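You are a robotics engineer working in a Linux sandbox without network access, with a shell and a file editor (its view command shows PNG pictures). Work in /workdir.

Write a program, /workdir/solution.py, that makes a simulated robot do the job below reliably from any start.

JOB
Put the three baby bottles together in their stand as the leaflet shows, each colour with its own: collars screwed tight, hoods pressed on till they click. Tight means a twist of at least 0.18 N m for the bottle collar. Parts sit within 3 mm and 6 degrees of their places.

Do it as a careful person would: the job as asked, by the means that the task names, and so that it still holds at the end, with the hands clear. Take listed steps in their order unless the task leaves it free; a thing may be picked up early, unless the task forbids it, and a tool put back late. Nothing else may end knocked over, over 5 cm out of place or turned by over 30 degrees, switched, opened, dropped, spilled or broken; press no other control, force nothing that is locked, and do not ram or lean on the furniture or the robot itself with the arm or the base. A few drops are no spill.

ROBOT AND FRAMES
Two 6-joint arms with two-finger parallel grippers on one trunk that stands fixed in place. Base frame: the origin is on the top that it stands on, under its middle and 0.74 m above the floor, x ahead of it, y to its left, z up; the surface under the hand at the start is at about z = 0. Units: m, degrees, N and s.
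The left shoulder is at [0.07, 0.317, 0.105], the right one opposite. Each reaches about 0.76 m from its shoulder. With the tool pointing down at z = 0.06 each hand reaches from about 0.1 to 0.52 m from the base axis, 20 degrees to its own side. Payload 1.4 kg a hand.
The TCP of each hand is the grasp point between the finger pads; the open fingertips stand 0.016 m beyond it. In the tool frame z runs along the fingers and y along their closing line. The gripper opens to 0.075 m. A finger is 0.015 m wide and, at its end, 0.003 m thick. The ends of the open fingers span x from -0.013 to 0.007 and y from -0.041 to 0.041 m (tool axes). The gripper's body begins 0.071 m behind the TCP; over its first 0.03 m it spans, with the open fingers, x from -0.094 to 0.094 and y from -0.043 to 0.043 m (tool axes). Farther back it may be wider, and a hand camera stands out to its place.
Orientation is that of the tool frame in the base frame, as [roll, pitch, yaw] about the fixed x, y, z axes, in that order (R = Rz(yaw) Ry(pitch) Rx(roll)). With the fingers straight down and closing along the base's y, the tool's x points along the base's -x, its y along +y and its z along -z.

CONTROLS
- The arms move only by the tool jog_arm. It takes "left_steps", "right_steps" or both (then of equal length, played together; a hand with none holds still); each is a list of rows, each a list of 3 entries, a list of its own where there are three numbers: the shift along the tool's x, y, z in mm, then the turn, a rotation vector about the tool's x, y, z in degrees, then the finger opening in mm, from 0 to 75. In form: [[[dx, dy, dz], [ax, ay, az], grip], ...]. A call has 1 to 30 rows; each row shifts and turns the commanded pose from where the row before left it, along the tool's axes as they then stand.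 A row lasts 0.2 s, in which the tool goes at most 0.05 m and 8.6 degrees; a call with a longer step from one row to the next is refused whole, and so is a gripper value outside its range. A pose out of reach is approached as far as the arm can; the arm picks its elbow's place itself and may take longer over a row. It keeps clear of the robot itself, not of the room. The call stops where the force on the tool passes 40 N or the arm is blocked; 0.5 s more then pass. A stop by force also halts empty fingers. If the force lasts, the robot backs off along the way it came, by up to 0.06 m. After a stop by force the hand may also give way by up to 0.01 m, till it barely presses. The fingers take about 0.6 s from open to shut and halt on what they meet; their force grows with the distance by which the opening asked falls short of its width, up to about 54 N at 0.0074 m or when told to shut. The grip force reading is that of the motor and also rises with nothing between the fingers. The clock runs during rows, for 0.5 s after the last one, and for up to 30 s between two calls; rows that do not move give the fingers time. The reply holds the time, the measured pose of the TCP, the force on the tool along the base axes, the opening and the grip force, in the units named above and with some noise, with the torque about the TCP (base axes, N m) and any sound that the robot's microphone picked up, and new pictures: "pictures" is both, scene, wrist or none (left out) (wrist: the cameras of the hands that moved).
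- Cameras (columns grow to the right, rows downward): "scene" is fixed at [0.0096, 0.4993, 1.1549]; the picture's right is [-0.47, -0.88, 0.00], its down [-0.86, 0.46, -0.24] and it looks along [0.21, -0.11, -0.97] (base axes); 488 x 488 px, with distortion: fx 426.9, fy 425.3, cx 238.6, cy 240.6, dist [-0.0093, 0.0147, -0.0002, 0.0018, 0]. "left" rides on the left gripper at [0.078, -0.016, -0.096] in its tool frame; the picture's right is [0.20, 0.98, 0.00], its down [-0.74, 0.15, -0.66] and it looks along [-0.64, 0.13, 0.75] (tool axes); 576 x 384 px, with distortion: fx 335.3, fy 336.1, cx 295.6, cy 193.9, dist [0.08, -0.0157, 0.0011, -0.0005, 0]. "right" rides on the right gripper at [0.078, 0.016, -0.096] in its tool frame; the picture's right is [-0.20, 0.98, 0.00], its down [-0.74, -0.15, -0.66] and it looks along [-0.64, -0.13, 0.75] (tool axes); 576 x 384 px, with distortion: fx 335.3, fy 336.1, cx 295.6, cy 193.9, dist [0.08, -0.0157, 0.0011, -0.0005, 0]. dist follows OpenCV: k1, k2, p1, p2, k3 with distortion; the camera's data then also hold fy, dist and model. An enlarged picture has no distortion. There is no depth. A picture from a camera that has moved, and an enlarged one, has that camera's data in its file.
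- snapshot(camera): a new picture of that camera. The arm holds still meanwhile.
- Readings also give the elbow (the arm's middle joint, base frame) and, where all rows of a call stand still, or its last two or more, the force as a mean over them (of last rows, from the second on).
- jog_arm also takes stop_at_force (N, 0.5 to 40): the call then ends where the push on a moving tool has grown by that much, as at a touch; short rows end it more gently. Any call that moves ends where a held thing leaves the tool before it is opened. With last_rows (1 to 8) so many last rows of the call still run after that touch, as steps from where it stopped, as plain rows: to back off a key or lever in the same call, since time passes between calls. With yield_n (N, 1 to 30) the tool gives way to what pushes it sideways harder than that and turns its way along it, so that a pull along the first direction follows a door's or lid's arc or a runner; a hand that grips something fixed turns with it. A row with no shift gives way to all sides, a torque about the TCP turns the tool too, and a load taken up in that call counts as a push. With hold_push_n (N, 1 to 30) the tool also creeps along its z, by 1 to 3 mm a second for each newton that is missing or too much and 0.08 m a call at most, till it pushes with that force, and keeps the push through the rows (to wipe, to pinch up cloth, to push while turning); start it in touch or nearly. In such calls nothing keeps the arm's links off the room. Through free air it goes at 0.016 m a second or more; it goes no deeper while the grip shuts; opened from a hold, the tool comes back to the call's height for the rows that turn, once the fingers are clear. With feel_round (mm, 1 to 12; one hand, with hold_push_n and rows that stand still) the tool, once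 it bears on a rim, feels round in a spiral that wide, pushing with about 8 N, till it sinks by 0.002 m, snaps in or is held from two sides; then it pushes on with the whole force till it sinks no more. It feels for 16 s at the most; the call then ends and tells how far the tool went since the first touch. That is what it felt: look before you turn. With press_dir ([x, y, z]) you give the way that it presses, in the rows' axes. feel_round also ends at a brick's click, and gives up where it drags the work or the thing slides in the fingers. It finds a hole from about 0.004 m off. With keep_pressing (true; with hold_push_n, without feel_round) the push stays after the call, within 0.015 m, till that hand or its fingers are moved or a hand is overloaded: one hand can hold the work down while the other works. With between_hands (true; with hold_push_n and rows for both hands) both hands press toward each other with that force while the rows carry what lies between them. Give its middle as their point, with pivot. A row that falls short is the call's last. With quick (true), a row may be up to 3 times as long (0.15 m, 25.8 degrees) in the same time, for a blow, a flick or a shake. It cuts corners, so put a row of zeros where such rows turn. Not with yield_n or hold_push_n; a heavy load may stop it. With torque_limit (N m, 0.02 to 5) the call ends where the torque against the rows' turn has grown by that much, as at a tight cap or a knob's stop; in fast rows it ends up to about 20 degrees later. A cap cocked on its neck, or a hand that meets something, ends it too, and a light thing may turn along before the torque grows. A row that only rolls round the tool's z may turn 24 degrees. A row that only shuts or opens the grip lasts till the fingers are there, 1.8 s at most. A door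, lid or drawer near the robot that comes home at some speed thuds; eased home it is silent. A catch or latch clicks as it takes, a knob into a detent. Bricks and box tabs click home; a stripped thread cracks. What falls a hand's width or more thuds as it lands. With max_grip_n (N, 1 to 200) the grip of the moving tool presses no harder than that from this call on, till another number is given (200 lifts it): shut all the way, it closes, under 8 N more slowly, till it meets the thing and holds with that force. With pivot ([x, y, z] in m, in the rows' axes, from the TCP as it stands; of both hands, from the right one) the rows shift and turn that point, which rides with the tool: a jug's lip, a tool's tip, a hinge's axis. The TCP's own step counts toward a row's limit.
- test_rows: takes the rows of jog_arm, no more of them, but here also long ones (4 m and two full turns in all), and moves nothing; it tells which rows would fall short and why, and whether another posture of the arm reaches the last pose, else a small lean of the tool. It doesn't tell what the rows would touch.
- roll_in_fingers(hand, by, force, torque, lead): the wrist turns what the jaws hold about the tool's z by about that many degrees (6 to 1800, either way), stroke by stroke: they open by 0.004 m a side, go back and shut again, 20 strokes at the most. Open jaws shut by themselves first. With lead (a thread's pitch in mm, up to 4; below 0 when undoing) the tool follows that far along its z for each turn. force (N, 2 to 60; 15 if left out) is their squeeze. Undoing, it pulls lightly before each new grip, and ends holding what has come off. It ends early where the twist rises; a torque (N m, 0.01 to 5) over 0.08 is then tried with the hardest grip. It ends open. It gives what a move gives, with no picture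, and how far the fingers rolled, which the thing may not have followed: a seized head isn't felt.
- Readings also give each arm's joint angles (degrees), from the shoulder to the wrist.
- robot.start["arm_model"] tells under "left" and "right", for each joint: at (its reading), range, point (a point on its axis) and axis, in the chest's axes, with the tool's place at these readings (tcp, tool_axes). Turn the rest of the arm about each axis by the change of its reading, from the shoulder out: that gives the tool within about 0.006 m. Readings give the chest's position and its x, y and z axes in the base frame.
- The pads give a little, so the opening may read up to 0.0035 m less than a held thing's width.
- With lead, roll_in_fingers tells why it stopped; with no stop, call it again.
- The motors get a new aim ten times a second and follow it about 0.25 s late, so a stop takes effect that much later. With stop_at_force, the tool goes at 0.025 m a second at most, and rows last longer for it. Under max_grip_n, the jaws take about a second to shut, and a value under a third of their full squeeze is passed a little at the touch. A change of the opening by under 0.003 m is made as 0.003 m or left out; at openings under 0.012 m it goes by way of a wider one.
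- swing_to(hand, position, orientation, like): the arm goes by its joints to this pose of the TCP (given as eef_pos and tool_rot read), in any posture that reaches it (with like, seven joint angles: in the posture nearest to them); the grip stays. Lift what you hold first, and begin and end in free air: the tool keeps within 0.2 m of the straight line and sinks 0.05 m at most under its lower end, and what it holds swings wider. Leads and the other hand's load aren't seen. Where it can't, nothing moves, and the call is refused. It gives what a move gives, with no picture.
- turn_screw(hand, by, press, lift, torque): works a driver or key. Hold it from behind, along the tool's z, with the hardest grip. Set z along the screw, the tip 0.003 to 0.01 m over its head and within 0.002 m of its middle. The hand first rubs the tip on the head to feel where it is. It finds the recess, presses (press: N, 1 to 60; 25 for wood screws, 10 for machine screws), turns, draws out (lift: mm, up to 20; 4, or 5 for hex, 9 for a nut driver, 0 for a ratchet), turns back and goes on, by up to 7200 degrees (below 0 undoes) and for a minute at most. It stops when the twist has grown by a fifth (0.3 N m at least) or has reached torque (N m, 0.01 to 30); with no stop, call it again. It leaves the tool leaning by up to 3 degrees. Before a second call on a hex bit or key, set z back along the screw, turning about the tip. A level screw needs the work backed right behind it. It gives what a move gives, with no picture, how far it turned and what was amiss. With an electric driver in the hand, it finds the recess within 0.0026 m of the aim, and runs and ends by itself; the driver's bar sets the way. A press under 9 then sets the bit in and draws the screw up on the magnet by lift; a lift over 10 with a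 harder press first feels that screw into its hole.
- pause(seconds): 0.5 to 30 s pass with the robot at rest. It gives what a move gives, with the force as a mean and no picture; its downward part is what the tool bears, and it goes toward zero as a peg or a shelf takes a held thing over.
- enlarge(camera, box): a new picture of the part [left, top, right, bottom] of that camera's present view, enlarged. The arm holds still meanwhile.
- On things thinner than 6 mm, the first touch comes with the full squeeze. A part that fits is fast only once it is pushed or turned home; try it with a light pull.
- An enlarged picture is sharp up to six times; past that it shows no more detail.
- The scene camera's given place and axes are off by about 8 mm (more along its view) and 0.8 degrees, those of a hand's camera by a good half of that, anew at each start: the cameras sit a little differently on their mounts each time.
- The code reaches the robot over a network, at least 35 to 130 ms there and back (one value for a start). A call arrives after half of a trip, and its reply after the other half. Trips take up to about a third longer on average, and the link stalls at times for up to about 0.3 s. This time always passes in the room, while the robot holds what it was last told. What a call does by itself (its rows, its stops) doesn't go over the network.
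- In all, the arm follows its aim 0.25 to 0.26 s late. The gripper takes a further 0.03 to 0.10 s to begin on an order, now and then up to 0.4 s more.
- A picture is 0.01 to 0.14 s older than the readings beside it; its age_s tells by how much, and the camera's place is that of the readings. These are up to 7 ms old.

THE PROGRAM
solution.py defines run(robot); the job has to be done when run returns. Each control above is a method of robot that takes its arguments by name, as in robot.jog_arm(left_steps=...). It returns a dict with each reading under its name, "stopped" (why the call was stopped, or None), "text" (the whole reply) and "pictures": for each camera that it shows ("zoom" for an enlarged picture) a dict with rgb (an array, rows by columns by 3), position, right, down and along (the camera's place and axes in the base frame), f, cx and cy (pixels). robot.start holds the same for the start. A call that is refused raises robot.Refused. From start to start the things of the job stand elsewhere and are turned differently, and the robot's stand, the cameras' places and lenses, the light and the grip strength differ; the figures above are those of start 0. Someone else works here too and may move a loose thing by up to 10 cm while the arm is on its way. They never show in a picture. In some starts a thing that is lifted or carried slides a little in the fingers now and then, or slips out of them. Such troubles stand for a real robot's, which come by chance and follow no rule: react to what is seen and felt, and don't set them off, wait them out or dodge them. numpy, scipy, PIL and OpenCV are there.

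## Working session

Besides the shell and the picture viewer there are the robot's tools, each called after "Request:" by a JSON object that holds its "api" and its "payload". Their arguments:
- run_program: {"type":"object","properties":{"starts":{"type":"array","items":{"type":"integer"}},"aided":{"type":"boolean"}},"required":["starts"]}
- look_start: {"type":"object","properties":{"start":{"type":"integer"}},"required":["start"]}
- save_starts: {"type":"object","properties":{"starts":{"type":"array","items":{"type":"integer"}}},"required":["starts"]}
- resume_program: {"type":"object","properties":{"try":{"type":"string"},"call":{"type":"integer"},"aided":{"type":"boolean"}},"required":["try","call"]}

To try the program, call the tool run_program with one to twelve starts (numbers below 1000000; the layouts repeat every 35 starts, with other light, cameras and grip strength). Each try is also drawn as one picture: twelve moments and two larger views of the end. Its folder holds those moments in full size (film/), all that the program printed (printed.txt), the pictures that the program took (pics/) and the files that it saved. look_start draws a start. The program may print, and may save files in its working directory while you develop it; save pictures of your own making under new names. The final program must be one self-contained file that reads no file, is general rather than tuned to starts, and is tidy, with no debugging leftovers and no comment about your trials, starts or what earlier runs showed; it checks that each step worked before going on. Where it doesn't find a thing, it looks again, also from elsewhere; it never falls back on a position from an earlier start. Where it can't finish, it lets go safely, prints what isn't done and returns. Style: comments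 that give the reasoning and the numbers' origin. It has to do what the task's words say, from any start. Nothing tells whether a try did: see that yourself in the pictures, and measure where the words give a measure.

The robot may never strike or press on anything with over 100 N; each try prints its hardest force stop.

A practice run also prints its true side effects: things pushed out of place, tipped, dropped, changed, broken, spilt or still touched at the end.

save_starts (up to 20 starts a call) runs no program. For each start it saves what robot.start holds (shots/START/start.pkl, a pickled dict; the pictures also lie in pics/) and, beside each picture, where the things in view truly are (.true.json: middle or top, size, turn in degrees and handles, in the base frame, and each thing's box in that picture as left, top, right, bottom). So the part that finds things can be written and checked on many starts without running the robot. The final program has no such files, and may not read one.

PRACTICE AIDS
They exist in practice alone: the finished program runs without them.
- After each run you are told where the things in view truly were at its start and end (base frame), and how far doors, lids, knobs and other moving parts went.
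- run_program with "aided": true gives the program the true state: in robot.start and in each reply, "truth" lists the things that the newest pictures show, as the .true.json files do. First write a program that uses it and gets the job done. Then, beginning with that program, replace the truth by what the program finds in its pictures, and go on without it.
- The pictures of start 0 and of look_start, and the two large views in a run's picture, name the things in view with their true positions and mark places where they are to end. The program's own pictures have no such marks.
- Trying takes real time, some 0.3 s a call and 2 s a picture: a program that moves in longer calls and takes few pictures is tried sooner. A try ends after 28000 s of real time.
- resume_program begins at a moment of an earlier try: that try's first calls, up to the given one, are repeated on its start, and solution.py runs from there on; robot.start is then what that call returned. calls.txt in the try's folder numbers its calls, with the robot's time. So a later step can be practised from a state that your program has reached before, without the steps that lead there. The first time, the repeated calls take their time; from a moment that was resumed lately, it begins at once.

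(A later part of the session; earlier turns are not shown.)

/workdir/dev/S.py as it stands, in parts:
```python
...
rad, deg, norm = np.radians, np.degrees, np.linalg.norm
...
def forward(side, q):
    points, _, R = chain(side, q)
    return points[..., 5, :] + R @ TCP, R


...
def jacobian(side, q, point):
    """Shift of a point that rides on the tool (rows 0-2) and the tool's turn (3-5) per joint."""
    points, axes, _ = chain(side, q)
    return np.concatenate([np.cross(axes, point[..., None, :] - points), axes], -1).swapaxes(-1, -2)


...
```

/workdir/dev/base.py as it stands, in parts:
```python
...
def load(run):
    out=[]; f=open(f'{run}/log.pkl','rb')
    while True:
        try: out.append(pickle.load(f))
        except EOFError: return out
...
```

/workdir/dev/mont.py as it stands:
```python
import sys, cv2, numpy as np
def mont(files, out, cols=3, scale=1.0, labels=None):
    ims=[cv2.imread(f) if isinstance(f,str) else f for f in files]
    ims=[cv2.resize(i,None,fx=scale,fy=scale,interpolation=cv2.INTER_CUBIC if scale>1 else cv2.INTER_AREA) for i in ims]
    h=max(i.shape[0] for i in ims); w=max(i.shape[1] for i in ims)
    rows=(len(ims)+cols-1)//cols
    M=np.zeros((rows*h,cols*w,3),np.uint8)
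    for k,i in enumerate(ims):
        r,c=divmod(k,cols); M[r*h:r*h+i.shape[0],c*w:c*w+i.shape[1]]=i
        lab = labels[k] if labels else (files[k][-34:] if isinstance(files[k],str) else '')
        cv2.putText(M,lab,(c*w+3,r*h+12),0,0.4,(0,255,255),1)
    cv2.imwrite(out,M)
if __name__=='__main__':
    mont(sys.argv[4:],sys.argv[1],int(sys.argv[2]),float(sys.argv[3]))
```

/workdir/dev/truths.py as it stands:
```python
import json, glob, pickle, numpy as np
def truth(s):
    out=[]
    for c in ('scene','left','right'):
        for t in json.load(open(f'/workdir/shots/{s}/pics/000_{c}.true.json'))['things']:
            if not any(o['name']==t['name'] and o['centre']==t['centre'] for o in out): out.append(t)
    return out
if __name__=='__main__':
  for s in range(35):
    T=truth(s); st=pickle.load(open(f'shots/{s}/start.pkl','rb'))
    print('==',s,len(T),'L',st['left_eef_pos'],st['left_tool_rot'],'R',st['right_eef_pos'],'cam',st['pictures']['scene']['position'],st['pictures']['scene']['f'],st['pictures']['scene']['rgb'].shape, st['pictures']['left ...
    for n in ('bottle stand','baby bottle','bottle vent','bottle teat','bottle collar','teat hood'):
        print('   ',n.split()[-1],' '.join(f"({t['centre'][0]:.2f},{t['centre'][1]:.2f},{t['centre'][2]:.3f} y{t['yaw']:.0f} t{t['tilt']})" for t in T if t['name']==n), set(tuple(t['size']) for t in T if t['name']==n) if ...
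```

View /workdir/start0/pics/000_scene.png

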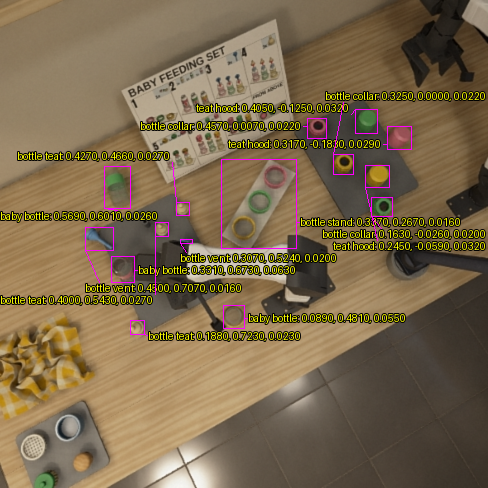

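```bash
cd /workdir; python3 - <<'E'
import sys; sys.path.insert(0,'dev')
from truths import *
for s in range(35):
    T=truth(s); o=f'{s:2d} '
    for n in ('bottle stand','baby bottle','bottle vent','bottle teat','bottle collar','teat hood'):
        o+=n.split()[-1][0].upper()+':'+' '.join(f"{t['centre'][0]*100:.0f},{t['centre'][1]*100:.0f}"+(f"y{t['yaw']:.0f}" if 'stand' in n else '')+(f"t{t['tilt']}" if t['tilt']>3 else '') for t in T if t['name']==n)+' '
    print(o)
print(set(t['name'] for s in range(35) for t in truth(s)))
E
```

```text
 0 S:34,27y121 B:33,67 57,60t90 9,48 V:24,51t78 31,52t78 45,71t85 T:19,72t14 43,47 40,54 C:46,1 16,-3t17 32,0 H:32,-18t13 40,-12 24,-6 
 1 S:31,-22y-153 B:46,18 21,28t90 V:32,-4t72 46,1t78 T:20,14t18 39,2 53,-0 C:48,-44 28,-57 40,-43t18 H:38,-65 45,-54 18,-66t10 
 2 S:37,22y-72 B:31,73t90 56,49t90 8,55t90 V:11,43t78 40,60t78 29,45t78 T:19,47 37,45 46,42 C:46,-4 31,-23t12 H:32,-5 33,2 18,-17 
 3 S:36,31y-13 B:41,64 49,65 7,46 V:22,48t85 56,59t72 44,78t78 T:20,67t15 33,72t21 45,50 C:52,6 22,6 42,4 H:34,-17t13 41,-17t16 24,-18t11 
 4 S:31,23y19 B:62,56t90 35,79t90 25,79t90 V:20,61t72 30,57t78 51,47t85 T:11,50 43,68 41,62 C:50,8t16 21,2t15 38,-5 H:47,-18t16 35,-15 25,-16t16 
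 5 S:42,-29y-37 B:40,11 51,-2 31,11 V:19,13t78 55,25t78 42,20t72 T:17,-2 34,2 43,2 C:55,-50t12 20,-61t12 40,-66 H:36,-58 44,-57 20,-44t10 
 6 S:36,16y-15 B:31,60 43,56 22,63 V:14,44t85 32,48t78 44,38t72 T:22,52 29,40 55,49 C:36,-1 24,3 50,-6t12 H:30,-19 46,-18 18,-14 
 7 S:31,24y113 B:33,60 45,74t90 10,53 V:21,53t85 41,53t81 53,52t85 T:20,46t16 41,58 32,43 C:54,-21t11 23,1 40,-22t15 H:36,4t18 42,-10 15,-8 
 8 S:39,20y-125 B:40,63 50,62 12,51t90 V:18,44t78 35,51t78 46,52t78 T:6,56 39,40t14 47,40t20 C:34,-11 23,-2 36,1 H:41,-13 55,-15t16 24,-13 
 9 S:42,-15y85 B:39,23 50,28 22,38t90 V:19,7t72 34,12t78 48,17t78 T:29,31t17 34,4t22 50,7 C:49,-34 17,-39 35,-37 H:33,-49 39,-58t12 26,-36 
10 S:38,-3y-121 B:40,36 52,41 30,36 V:17,32t78 37,44t78 44,25t78 T:21,21t23 55,33t18 36,23 C:45,-25 27,-36 48,-34 H:39,-44 53,-42 30,-47 
11 S:35,-3y65 B:32,39 45,33 26,18 V:38,27 51,26t78 T:43,22 55,36t16 C:38,-29 22,-35 38,-37 H:38,-48t18 47,-34 28,-44 
12 S:35,29y158 B:34,79t90 62,71t90 26,70 V:18,70t78 49,45t72 42,71t85 T:24,48 33,55 54,58t25 C:41,-17 23,0 34,-5 H:31,-18 20,-10t11 
13 S:26,27y158 B:28,79t90 42,59 16,69 V:10,51t72 T:1,53 34,52 C:38,7t14 16,6 28,3 H:36,-14 37,-1 10,-10 
14 S:40,-22y-39 B:42,28t90 51,15 30,13 V:10,13t78 43,11t78 49,23t72 T:40,-5t16 48,-2 C:46,-61 15,-65 38,-52 H:49,-44 33,-68t11 27,-57 
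15 S:32,11y165 B:49,56 48,48 10,57t90 V:23,63t85 34,51t78 26,49t78 T:18,38t17 30,38 37,38 C:22,-13 32,-12 H:33,-24 45,-18 15,-25t11 
16 S:38,-10y13 B:37,39 46,39 16,18 V:39,29t78 38,45t85 T:28,36 44,16 52,31 C:45,-29 30,-32 48,-48t12 H:33,-48t16 48,-38 20,-44t14 
17 S:35,17y-180 B:44,48 62,48t90 29,58t90 V:31,44t78 45,30t78 45,37t78 T:16,41 32,34 53,30 C:53,-22 37,-11t12 H:39,-33 48,-33 22,-34t15 
18 S:33,6y25 B:38,41 37,59t90 29,47 V:22,26t78 43,28t85 50,44t78 T:20,40t21 33,32 49,26t17 C:48,-25 23,-21 37,-17 H:39,-38t14 48,-33 28,-34 
19 S:38,19y-165 B:62,51t90 48,60 12,52t90 V:26,62t72 34,48t78 34,44t78 T:20,38t15 43,40 51,39 C:44,-11 23,-27t16 44,-27t16 H:33,-21 52,-22 23,-18 
20 S:37,23y109 B:25,62 35,64 2,62t90 V:17,50t78 40,42t72 39,54t78 T:7,47 30,41t24 23,43 C:38,-10 8,-9t11 27,-6 H:36,-18 28,3 17,-8 
21 S:33,21y166 B:36,65 45,70 18,67 V:13,62t78 31,48t72 34,71t85 T:12,46 39,45 28,58 C:47,3t15 16,3 32,4 H:28,-18t15 43,-12 15,-12t14 
22 S:32,16y-140 B:32,55 45,39 9,46 V:6,59t78 37,46t78 30,37t72 T:44,57 34,62t15 C:39,-26 15,-11t17 31,-2t12 H:49,-14t15 40,-16 
23 S:38,16y94 B:37,69t90 36,52 14,50t90 V:21,42t85 49,62t72 49,48t78 T:23,38 43,37 52,35t19 C:49,-3t15 23,-13 35,-7 H:51,-27t12 43,-16 20,-22 
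24 S:30,12y29 B:50,52 33,44 28,52 V:20,48t85 39,61t72 49,67t78 T:21,36 36,36 40,45 C:51,-4 17,-20 43,-9 H:37,-23 51,-26t17 31,-12 
25 S:32,-9y27 B:33,35 35,18 23,32 V:17,9t78 50,34t72 45,14t80 T:2,12 26,21 50,22t21 C:39,-53t12 25,-47 34,-27t15 H:27,-38 45,-39 10,-49 
26 S:33,-1y39 B:35,49t90 44,36 27,48t90 V:20,30t78 35,25t78 52,29t85 T:53,18 46,20 C:54,-35 24,-24t13 44,-24t13 H:40,-32 33,-40 21,-36t14 
27 S:33,-14y-20 B:36,27 23,14 V:20,7t72 39,15t78 46,19t78 T:16,13 50,32t17 C:45,-43 28,-34 37,-33t16 H:43,-54 55,-56t11 15,-44 
28 S:28,20y-174 B:25,71 37,70 15,64 V:6,68t78 23,58t78 21,48t72 T:13,56 45,53 32,49 C:29,8t12 14,-18 28,-3 H:28,-14 41,-11 10,-6 
29 S:38,4y-4 B:38,45 44,29 30,48 V:18,32t78 38,37 53,40t72 T:55,33t17 52,26t24 C:32,-20 24,-16 47,-37 H:34,-35 42,-28 26,-31 
30 S:42,16y54 B:40,58 53,58 26,69t90 V:22,42t85 32,44t78 42,50t78 T:8,45 42,37 51,35t19 C:55,-9t16 27,-15 45,-12 H:44,-28t15 29,-26 
31 S:30,-4y123 B:34,37 58,34t90 25,40 V:17,16t78 44,20t78 40,38t78 T:24,17t22 32,32 55,41 C:32,-47t16 21,-24t8 41,-31 H:32,-29 46,-21t16 22,-38 
32 S:41,25y50 B:34,60 62,70t90 27,38t90 V:23,59t85 48,49t78 51,58t78 T:10,58 34,51 44,67 C:47,-2 16,-5 H:47,-18t10 37,-16 27,-17 
33 S:42,-26y-113 B:36,18 44,17 15,-5 V:56,13t72 44,9t78 T:18,8 39,-2 50,-2 C:48,-51 15,-59 40,-51 H:48,-67t15 50,-59 30,-60 
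34 S:35,16y125 B:34,55 48,59 25,60 V:14,44t78 29,42t78 51,37t72 T:21,35 39,47 44,36t18 C:51,-11 23,-6 33,-4 H:37,-22 49,-26 23,-23 
{'drying board', 'bottle vent', 'bottle collar', 'teat hood', 'leaflet', 'bottle teat', 'yellow towel', 'bottle stand', 'baby bottle'}
```

```bash
cd /workdir; cat > dev/stiff.py <<'E'
import sys; sys.path.insert(0,'/workdir/dev')
from S import *
import pickle
np.set_printoptions(precision=2,suppress=True,linewidth=200)
for s in (36,106):
    out=pickle.load(open(f'/workdir/runs/016_start{s}/out.pkl','rb'))
    X=[];Y=[]
    for aim,m,F,M,p in out:
        pm=forward('right',m)[0]; J=jacobian('right',m,pm); tau=J.T@np.r_[F,M]
        X.append(m-aim);Y.append(tau)
        if s==36: print((p*1000).round(1),'lag',deg(m-aim),'tau',tau,'F',F)
    X=np.array(X);Y=np.array(Y)
    for j in range(6):
        A=np.c_[X[:,j],np.ones(len(X))]; c=np.linalg.lstsq(A,Y[:,j],rcond=None)[0]; print(s,j,c,np.std(Y[:,j]-A@c),np.std(Y[:,j]))
E
python3 dev/stiff.py
```

```text
[ 401.  -310.6   37.5] lag [-0.19 -0.19 -0.21  0.81  0.18  0.19] tau [ 0.06 -0.38 -0.44 -0.13 -0.01  0.01] F [0.38 0.18 1.18]
[ 400.7 -310.4   31.8] lag [-0.13 -0.29 -0.16  0.86  0.16  0.15] tau [-0.01 -0.38 -0.28  0.01 -0.01  0.05] F [-0.18  0.1   1.34]
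[ 401.  -310.4   28.4] lag [-0.11 -0.29 -0.33  1.01  0.17  0.17] tau [-0.02 -0.41 -0.43 -0.1   0.02  0.02] F [0.27 0.01 1.32]
[ 401.6 -310.5   23.1] lag [-0.15 -0.12 -0.15  0.56  0.15  0.14] tau [ 0.01 -0.35 -0.2   0.07 -0.01  0.01] F [-0.39  0.08  1.39]
[ 400.1 -310.3   18.8] lag [-0.06 -0.34  0.16  0.55  0.15  0.13] tau [-0.01 -0.37 -0.4  -0.09 -0.    0.03] F [0.28 0.06 1.23]
[ 399.7 -310.2   16.8] lag [-0.01 -0.5  -0.23  1.29  0.17  0.17] tau [-0.1  -3.54 -2.43 -0.01 -0.01  0.04] F [-2.51 -0.15 12.01]
[ 399.4 -310.3   16.1] lag [-0.04 -0.91 -0.6   2.06  0.15  0.14] tau [-0.12 -6.56 -4.26  0.13 -0.02  0.04] F [-5.58 -0.13 22.4 ]
[ 398.7 -310.2   13.7] lag [-0.01 -1.25 -0.61  2.39  0.17  0.17] tau [-0.04 -7.25 -4.39  0.39 -0.08  0.07] F [-7.25  0.21 25.23]
[ 397.7 -310.2   11.8] lag [-0.   -1.63 -0.74  3.    0.17  0.18] tau [-0.1  -9.75 -5.53  0.77 -0.08  0.04] F [-11.08   0.05  34.24]
[ 398.4 -310.2   12. ] lag [-0.02 -1.52 -0.53  3.19  0.16  0.17] tau [-0.07 -8.35 -4.03  1.24 -0.05  0.06] F [-11.87   0.25  29.89]
[ 397.9 -310.1   12.2] lag [ 0.06 -1.33 -0.53  1.77  0.16  0.15] tau [-0.13 -8.2  -4.97  0.41 -0.07  0.03] F [-8.38 -0.13 28.7 ]
[ 397.7 -310.1   12.1] lag [ 0.08 -0.98 -0.85  1.43  0.17  0.16] tau [-0.21 -8.69 -5.42  0.26 -0.01  0.03] F [-8.46 -0.32 30.21]
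[ 398.2 -310.    11.9] lag [ 0.08 -1.32 -0.62  2.56  0.17  0.17] tau [-0.31 -9.06 -4.5   1.21 -0.01  0.03] F [-12.63  -0.52  32.42]
[ 398.2 -310.    12. ] lag [-0.12 -1.24 -0.78  2.75  0.76 -0.47] tau [-0.49 -8.59 -4.61  0.89  0.18 -0.05] F [-10.72  -1.19  30.37]
[ 398.3 -311.    12.2] lag [ 0.29 -1.28 -0.78  2.78  0.13  0.71] tau [ 0.17 -8.69 -4.5   1.   -0.2   0.06] F [-11.38   0.88  30.72]
[ 398.3 -310.6   11.9] lag [ 0.08 -1.15 -0.87  2.85  0.12  0.07] tau [-0.14 -9.28 -4.96  0.99 -0.04 -0.01] F [-11.55  -0.19  32.87]
[ 399.3 -310.7   15.7] lag [ 0.03 -0.82 -0.64  2.11  0.1   0.02] tau [-0.15 -6.35 -3.1   0.94  0.02  0.01] F [-9.16 -0.15 22.65]
[ 400.  -310.7   17.3] lag [ 0.05 -0.13 -0.32  1.22  0.11  0.05] tau [-0.08 -1.97 -0.17  0.94  0.02 -0.01] F [-5.76 -0.1   7.82]
[ 402.5 -310.8   20.7] lag [ 0.11  0.22  0.08 -0.11  0.24  0.1 ] tau [-0.05  0.26  0.07 -0.09 -0.01  0.04] F [ 0.56 -0.06 -0.97]
[ 403.2 -310.8   26.4] lag [-0.02  0.17  0.3  -0.57  0.12  0.07] tau [-0.07  0.46  0.37  0.01  0.02 -0.  ] F [ 0.13 -0.22 -1.65]
[ 403.3 -310.7   34.4] lag [-0.03  0.09  0.38 -0.65  0.08 -0.03] tau [-0.02  0.24 -0.06 -0.23  0.05 -0.02] F [ 1.01 -0.08 -1.17]
[ 434.2 -308.3   39.3] lag [-0.07 -0.51  0.24  0.23 -0.3  -0.57] tau [ 0.01 -0.36 -0.19  0.08 -0.01 -0.03] F [-0.22 -0.01  1.2 ]
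[ 434.8 -308.1   33.5] lag [ 0.04 -0.4   0.03  0.32 -0.3  -0.56] tau [-0.1  -0.34 -0.25 -0.    0.04 -0.04] F [ 0.02 -0.36  1.02]
[ 434.1 -307.4   29.9] lag [ 0.14 -0.59  0.21  0.36 -0.25 -0.36] tau [-0.11 -0.43 -0.22  0.12  0.04 -0.06] F [-0.27 -0.4   1.51]
[ 434.2 -307.5   24.5] lag [ 0.08 -0.47  0.38  0.04 -0.27 -0.42] tau [-0.03 -0.29 -0.12  0.1  -0.02 -0.01] F [-0.29 -0.08  1.04]
[ 434.1 -307.4   20.9] lag [ 0.14 -0.54  0.38  0.11 -0.25 -0.36] tau [-0.19 -0.44 -0.17  0.14  0.06 -0.07] F [-0.5  -0.6   1.48]
[ 434.5 -306.8   16.6] lag [ 0.24 -0.44  0.3   0.1  -0.23 -0.27] tau [-0.04 -0.36 -0.23  0.05  0.01 -0.04] F [-0.07 -0.18  1.18]
[ 434.2 -306.9   15.8] lag [ 0.26 -0.73 -0.08  0.79 -0.16 -0.34] tau [-0.2  -4.67 -3.31 -0.14  0.06 -0.  ] F [ 0.04 -0.47 13.42]
[ 434.  -306.9   14.7] lag [ 0.16 -0.93 -0.51  1.5  -0.21 -0.33] tau [-0.08 -6.68 -3.68  0.66 -0.05 -0.08] F [-3.87 -0.15 19.93]
[ 433.6 -307.    13.5] lag [ 0.13 -1.24 -0.73  2.03 -0.2  -0.27] tau [-0.04 -8.95 -5.34  0.53 -0.06 -0.06] F [-3.63 -0.02 26.38]
[ 434.1 -307.    14.4] lag [ 0.14 -1.15 -0.61  2.42 -0.2  -0.29] tau [-0.05 -8.18 -4.36  0.97 -0.08 -0.13] F [-5.09 -0.1  24.54]
[ 433.6 -307.1   14.7] lag [ 0.14 -1.13 -0.66  1.18 -0.16 -0.33] tau [ 0.06 -7.6  -5.    0.06 -0.08 -0.06] F [-1.54  0.08 22.12]
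[ 433.3 -307.2   15. ] lag [ 0.11 -1.09 -0.78  0.67 -0.14 -0.25] tau [-0.06 -6.75 -4.71 -0.23 -0.02 -0.  ] F [-0.59 -0.14 19.31]
[ 433.9 -307.4   14.8] lag [-0.03 -1.18 -0.63  1.79 -0.16 -0.34] tau [ 0.25 -6.96 -3.71  0.77 -0.16 -0.06] F [-4.59  0.76 20.77]
[ 433.8 -306.3   14.5] lag [-0.16 -1.18 -0.56  1.66 -0.06 -0.85] tau [-0.32 -7.4  -4.4   0.5   0.06 -0.09] F [-3.05 -0.81 22.01]
[ 433.6 -307.6   15. ] lag [ 0.13 -1.33 -0.47  1.77 -0.79  0.21] tau [ 0.5  -7.59 -4.9   0.17 -0.33  0.04] F [-1.69  1.4  22.22]
[ 433.6 -307.    14.5] lag [-0.18 -1.41 -0.22  1.39 -0.96 -0.39] tau [-0.   -8.16 -5.22  0.21 -0.17  0.01] F [-2.1   0.11 23.9 ]
[ 433.9 -307.    15.5] lag [-0.17 -0.92  0.31  0.38 -0.96 -0.39] tau [ 0.03 -3.75 -1.6   0.78 -0.1  -0.1 ] F [-3.95  0.07 11.61]
[ 435.5 -308.3   18.2] lag [-0.26 -0.55  0.59 -0.52 -0.59 -0.41] tau [ 0.06  0.36  1.04  0.68 -0.01 -0.07] F [-2.97  0.19 -0.41]
[ 435.2 -308.2   22.5] lag [-0.17 -0.18  0.43 -0.36 -0.57 -0.38] tau [-0.11  0.45  0.61  0.26  0.04 -0.01] F [-1.1  -0.22 -1.07]
[ 436.6 -308.2   27.7] lag [-0.1   0.27 -0.02 -0.2  -0.51 -0.3 ] tau [-0.16  0.52  0.42  0.04  0.06 -0.01] F [-0.24 -0.42 -1.51]
[ 436.3 -308.5   35.4] lag [-0.26  0.23  0.1  -0.27 -0.52 -0.35] tau [ 0.03  0.6   0.35 -0.08 -0.01  0.  ] F [ 0.27  0.06 -1.84]
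[ 458.3 -322.    34.5] lag [-0.14 -0.16 -0.12  0.56  0.16  0.29] tau [ 0.06 -0.41 -0.38 -0.11 -0.04  0.06] F [0.11 0.28 1.19]
[ 458.1 -321.8   29.1] lag [-0.03 -0.28 -0.12  0.67  0.17  0.3 ] tau [ 0.02 -0.52 -0.46 -0.14 -0.05  0.04] F [0.   0.11 1.45]
[ 458.1 -321.9   24.1] lag [-0.04 -0.12 -0.1   0.57  0.18  0.28] tau [ 0.1  -0.34 -0.19  0.02 -0.05  0.06] F [-0.33  0.37  1.19]
[ 458.4 -321.7   20. ] lag [ 0.04 -0.12 -0.03  0.4   0.15  0.27] tau [-0.01 -0.42 -0.31 -0.05 -0.01  0.04] F [-0.16  0.06  1.34]
[ 458.7 -321.7   16. ] lag [ 0.1  -0.05 -0.1   0.38  0.18  0.32] tau [-0.18 -0.57 -0.4  -0.09  0.06  0.02] F [-0.34 -0.33  1.67]
[ 458.6 -321.7   14.6] lag [ 0.14 -0.51 -0.11  0.63  0.21  0.3 ] tau [-0.4  -4.4  -2.23 -0.22 -0.07  0.01] F [-5.84 -0.72 13.19]
[ 458.3 -321.3   13.8] lag [ 0.04 -1.06 -0.21  1.09  0.01  0.25] tau [-0.69 -6.85 -2.77  0.14 -0.13  0.07] F [-11.68  -1.06  21.3 ]
[ 457.5 -321.1   10.7] lag [ 0.01 -1.34 -0.09  1.24 -0.04  0.3 ] tau [-0.97 -7.85 -3.05  0.16 -0.09  0.06] F [-13.82  -1.67  24.51]
[ 457.1 -321.     8.9] lag [ 0.02 -1.75 -0.2   1.75 -0.04  0.31] tau [ -1.22 -10.49  -3.93   0.26  -0.15   0.05] F [-18.89  -2.11  32.9 ]
[ 457.5 -320.9    9.1] lag [-0.08 -1.79  0.13  1.91 -0.16  0.25] tau [-0.99 -9.27 -2.12  1.17 -0.23  0.16] F [-21.58  -1.23  30.19]
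[ 457.  -320.8    9.4] lag [-0.03 -1.2  -0.21  0.71 -0.16  0.34] tau [-0.82 -8.22 -3.33 -0.01 -0.18  0.09] F [-13.96  -1.23  25.54]
[ 457.1 -320.5   11.1] lag [-0.07 -1.17 -0.25 -0.09 -0.3   0.36] tau [-0.53 -7.67 -3.21 -0.14 -0.3   0.09] F [-12.8   -0.66  23.65]
[ 457.3 -320.3    9.2] lag [-0.18 -1.51  0.08  1.1  -0.43  0.25] tau [-0.89 -8.51 -2.03  0.94 -0.21  0.09] F [-19.6   -1.14  27.6 ]
[ 457.2 -320.9    9. ] lag [-0.14 -1.37 -0.33  1.73  0.45 -0.14] tau [-1.68 -9.92 -2.6   0.98  0.07 -0.05] F [-22.1   -3.35  31.98]
[ 457.5 -321.2    9.3] lag [-0.04 -1.39 -0.15  1.42 -1.02  0.78] tau [-0.5  -9.06 -2.43  0.87 -0.49  0.17] F [-19.68  -0.15  29.19]
[ 457.3 -322.3    9.3] lag [-0.33 -1.36 -0.27  1.57 -0.79  0.32] tau [-1.49 -9.05 -3.25  0.34 -0.05  0.05] F [-16.91  -2.86  28.49]
[ 458.3 -322.3   13. ] lag [-0.17 -1.07  0.25  0.32 -0.46  0.28] tau [-1.08 -6.84 -1.68  0.79 -0.04  0.02] F [-15.86  -1.94  22.1 ]
[ 458.5 -322.3   15.2] lag [-0.04 -0.57  0.68 -0.65 -0.15  0.32] tau [-0.39 -1.61  0.26  0.63  0.02  0.02] F [-6.22 -0.66  5.71]
[ 458.8 -321.7   18. ] lag [ 0.07 -0.06  0.78 -1.05 -0.11  0.3 ] tau [-0.05  0.63  0.58  0.2   0.01 -0.01] F [-0.13 -0.19 -1.72]
[ 459.  -321.    23.9] lag [ 0.18 -0.01  0.73 -1.03 -0.1   0.3 ] tau [-0.1   0.85  0.72  0.24  0.11 -0.01] F [ 0.06 -0.2  -2.27]
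[ 459.1 -321.    32.6] lag [ 0.13 -0.08  0.59 -0.79 -0.13  0.27] tau [ 0.05  0.64  0.54  0.14 -0.   -0.02] F [ 0.1   0.08 -1.84]
36 0 [53.28 -0.22] 0.3873225752660851 0.40609412945202966
36 1 [377.97   0.59] 1.3183060129576571 3.9502940504073556
36 2 [234.64  -1.48] 1.120372023558372 2.070356579257466
36 3 [13.92  0.09] 0.3383031979184124 0.4237797491843566
36 4 [ 8.35 -0.03] 0.09562091890656436 0.10790816958176858
36 5 [7.63 0.01] 0.03544610906973029 0.0562618194100879
106 0 [68.1  -0.06] 0.3422782683907126 0.3836157922908377
106 1 [305.08  -1.19] 2.572925342376394 4.106988208955175
106 2 [267.53  -1.81] 1.3283887848121234 2.1806187843788476
106 3 [14.01  0.11] 0.3176119379922278 0.3906567651525476
106 4 [ 7.8  -0.06] 0.11258057103998441 0.12368653401628671
106 5 [8.61 0.01] 0.03736195231363599 0.06574898971580861
```

```bash
cd /workdir
ls runs/005_start1/pics | head -20; ls runs/005_start1/pics | wc -l; for r in 008 011 012 013 014 015; do ls runs/${r}_start1/pics/*.png | wc -l; done; python3 dev/mont.py v/a.png 3 0.9 shots/{3,8,14,21,26,32}/pics/000_left.png shots/{3,8,14}/pics/000_right.png
```

```text
000_left.json
000_left.png
000_right.json
000_right.png
000_scene.json
000_scene.png
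007_left.json
007_left.png
013_left.json
013_left.png
019_left.json
019_left.png
025_left.json
025_left.png
031_left.json
031_left.png
038_left.json
038_left.png
046_left.json
046_left.png
94
38
48
36
43
33
36
```

View /workdir/v/a.png

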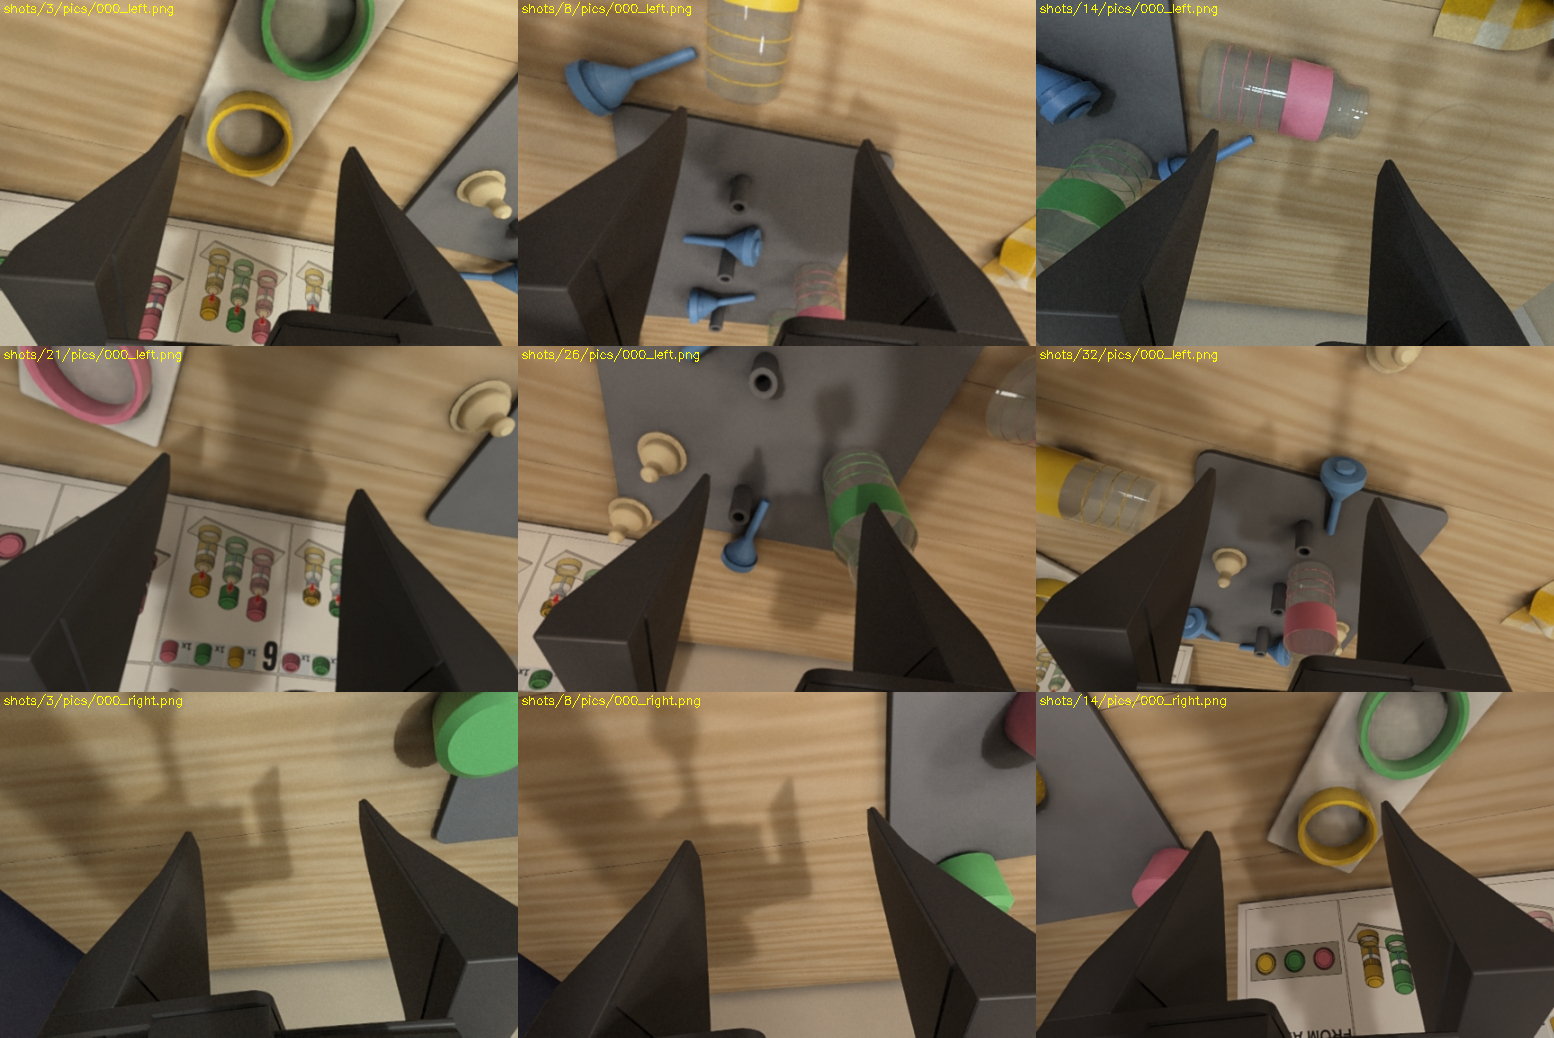

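```bash
cd /workdir; for r in 008 011 012 013 014 015; do echo $r $(ls runs/${r}_start1/pics/*.png | xargs -n1 basename | sed 's/.png//' | tr '\n' ' '); done
```

```text
008 000_left 000_right 000_scene 005_right 011_right 016_right 019_right 024_right 025_zoom 026_zoom 028_right 029_scene 031_right 032_scene 034_right 035_scene 037_right 038_scene 040_right 041_scene 043_right 044_scene 046_right 047_scene 049_right 050_scene 052_right 053_scene 055_right 056_scene 058_right 059_scene 061_right 062_scene 066_right 067_scene 068_zoom 069_zoom
011 087_right 092_right 097_right 098_zoom 099_zoom 101_right 102_scene 104_right 105_scene 106_zoom 107_zoom 109_right 110_scene 112_right 113_scene 114_zoom 115_zoom 117_right 118_scene 120_right 121_scene 123_right 124_scene 125_zoom 126_zoom 130_right 131_scene 132_zoom 133_zoom 137_right 143_right 148_right 154_right 157_right 158_zoom 159_zoom 161_right 162_scene 164_right 165_scene 167_right 168_scene 169_zoom 170_zoom 174_right 175_scene 176_zoom 177_zoom
012 182_zoom 186_right 191_right 196_right 202_right 205_right 206_zoom 207_zoom 209_right 210_scene 212_right 213_scene 214_zoom 215_zoom 217_right 218_scene 220_right 221_scene 223_right 224_scene 226_right 227_scene 229_right 230_scene 231_zoom 232_zoom 234_right 235_scene 237_right 238_scene 240_right 241_scene 243_right 244_scene 245_zoom 246_zoom
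013 250_zoom 258_right 259_scene 261_right 262_scene 264_right 265_scene 267_right 268_scene 270_right 271_scene 277_right 278_scene 280_right 281_scene 283_right 284_scene 286_right 287_scene 289_right 290_scene 296_right 297_scene 299_right 300_scene 302_right 303_scene 305_right 306_scene 308_right 309_scene 316_right 317_scene 319_right 320_scene 322_right 323_scene 325_right 326_scene 328_right 329_scene 330_zoom 331_zoom
014 336_scene 342_right 343_scene 345_right 346_scene 348_right 349_scene 351_right 352_scene 359_right 360_scene 362_right 363_scene 365_right 366_scene 368_right 369_scene 375_right 376_scene 378_right 379_scene 381_right 382_scene 384_right 385_scene 390_right 391_scene 393_right 394_scene 396_right 397_scene 398_zoom 399_zoom
015 403_scene 407_right 408_scene 409_zoom 410_zoom 414_right 419_right 423_right 428_right 432_right 433_zoom 434_zoom 436_right 437_scene 439_right 440_scene 441_zoom 442_zoom 444_right 445_scene 447_right 448_scene 449_zoom 450_zoom 452_right 453_scene 455_right 456_scene 458_right 459_scene 461_right 462_scene 464_right 465_scene 466_zoom 467_zoom
```

```bash
cd /workdir/runs; python3 ../dev/mont.py ../v/a.png 4 0.7 008_start1/pics/{005,011,016,024,043}_right.png 011_start1/pics/{087,097,104,130,137,148,157}_right.png 012_start1/pics/{186,196,205,220}_right.png 015_start1/pics/{414,423,432,464}_right.png
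```

```text
(no output)
```

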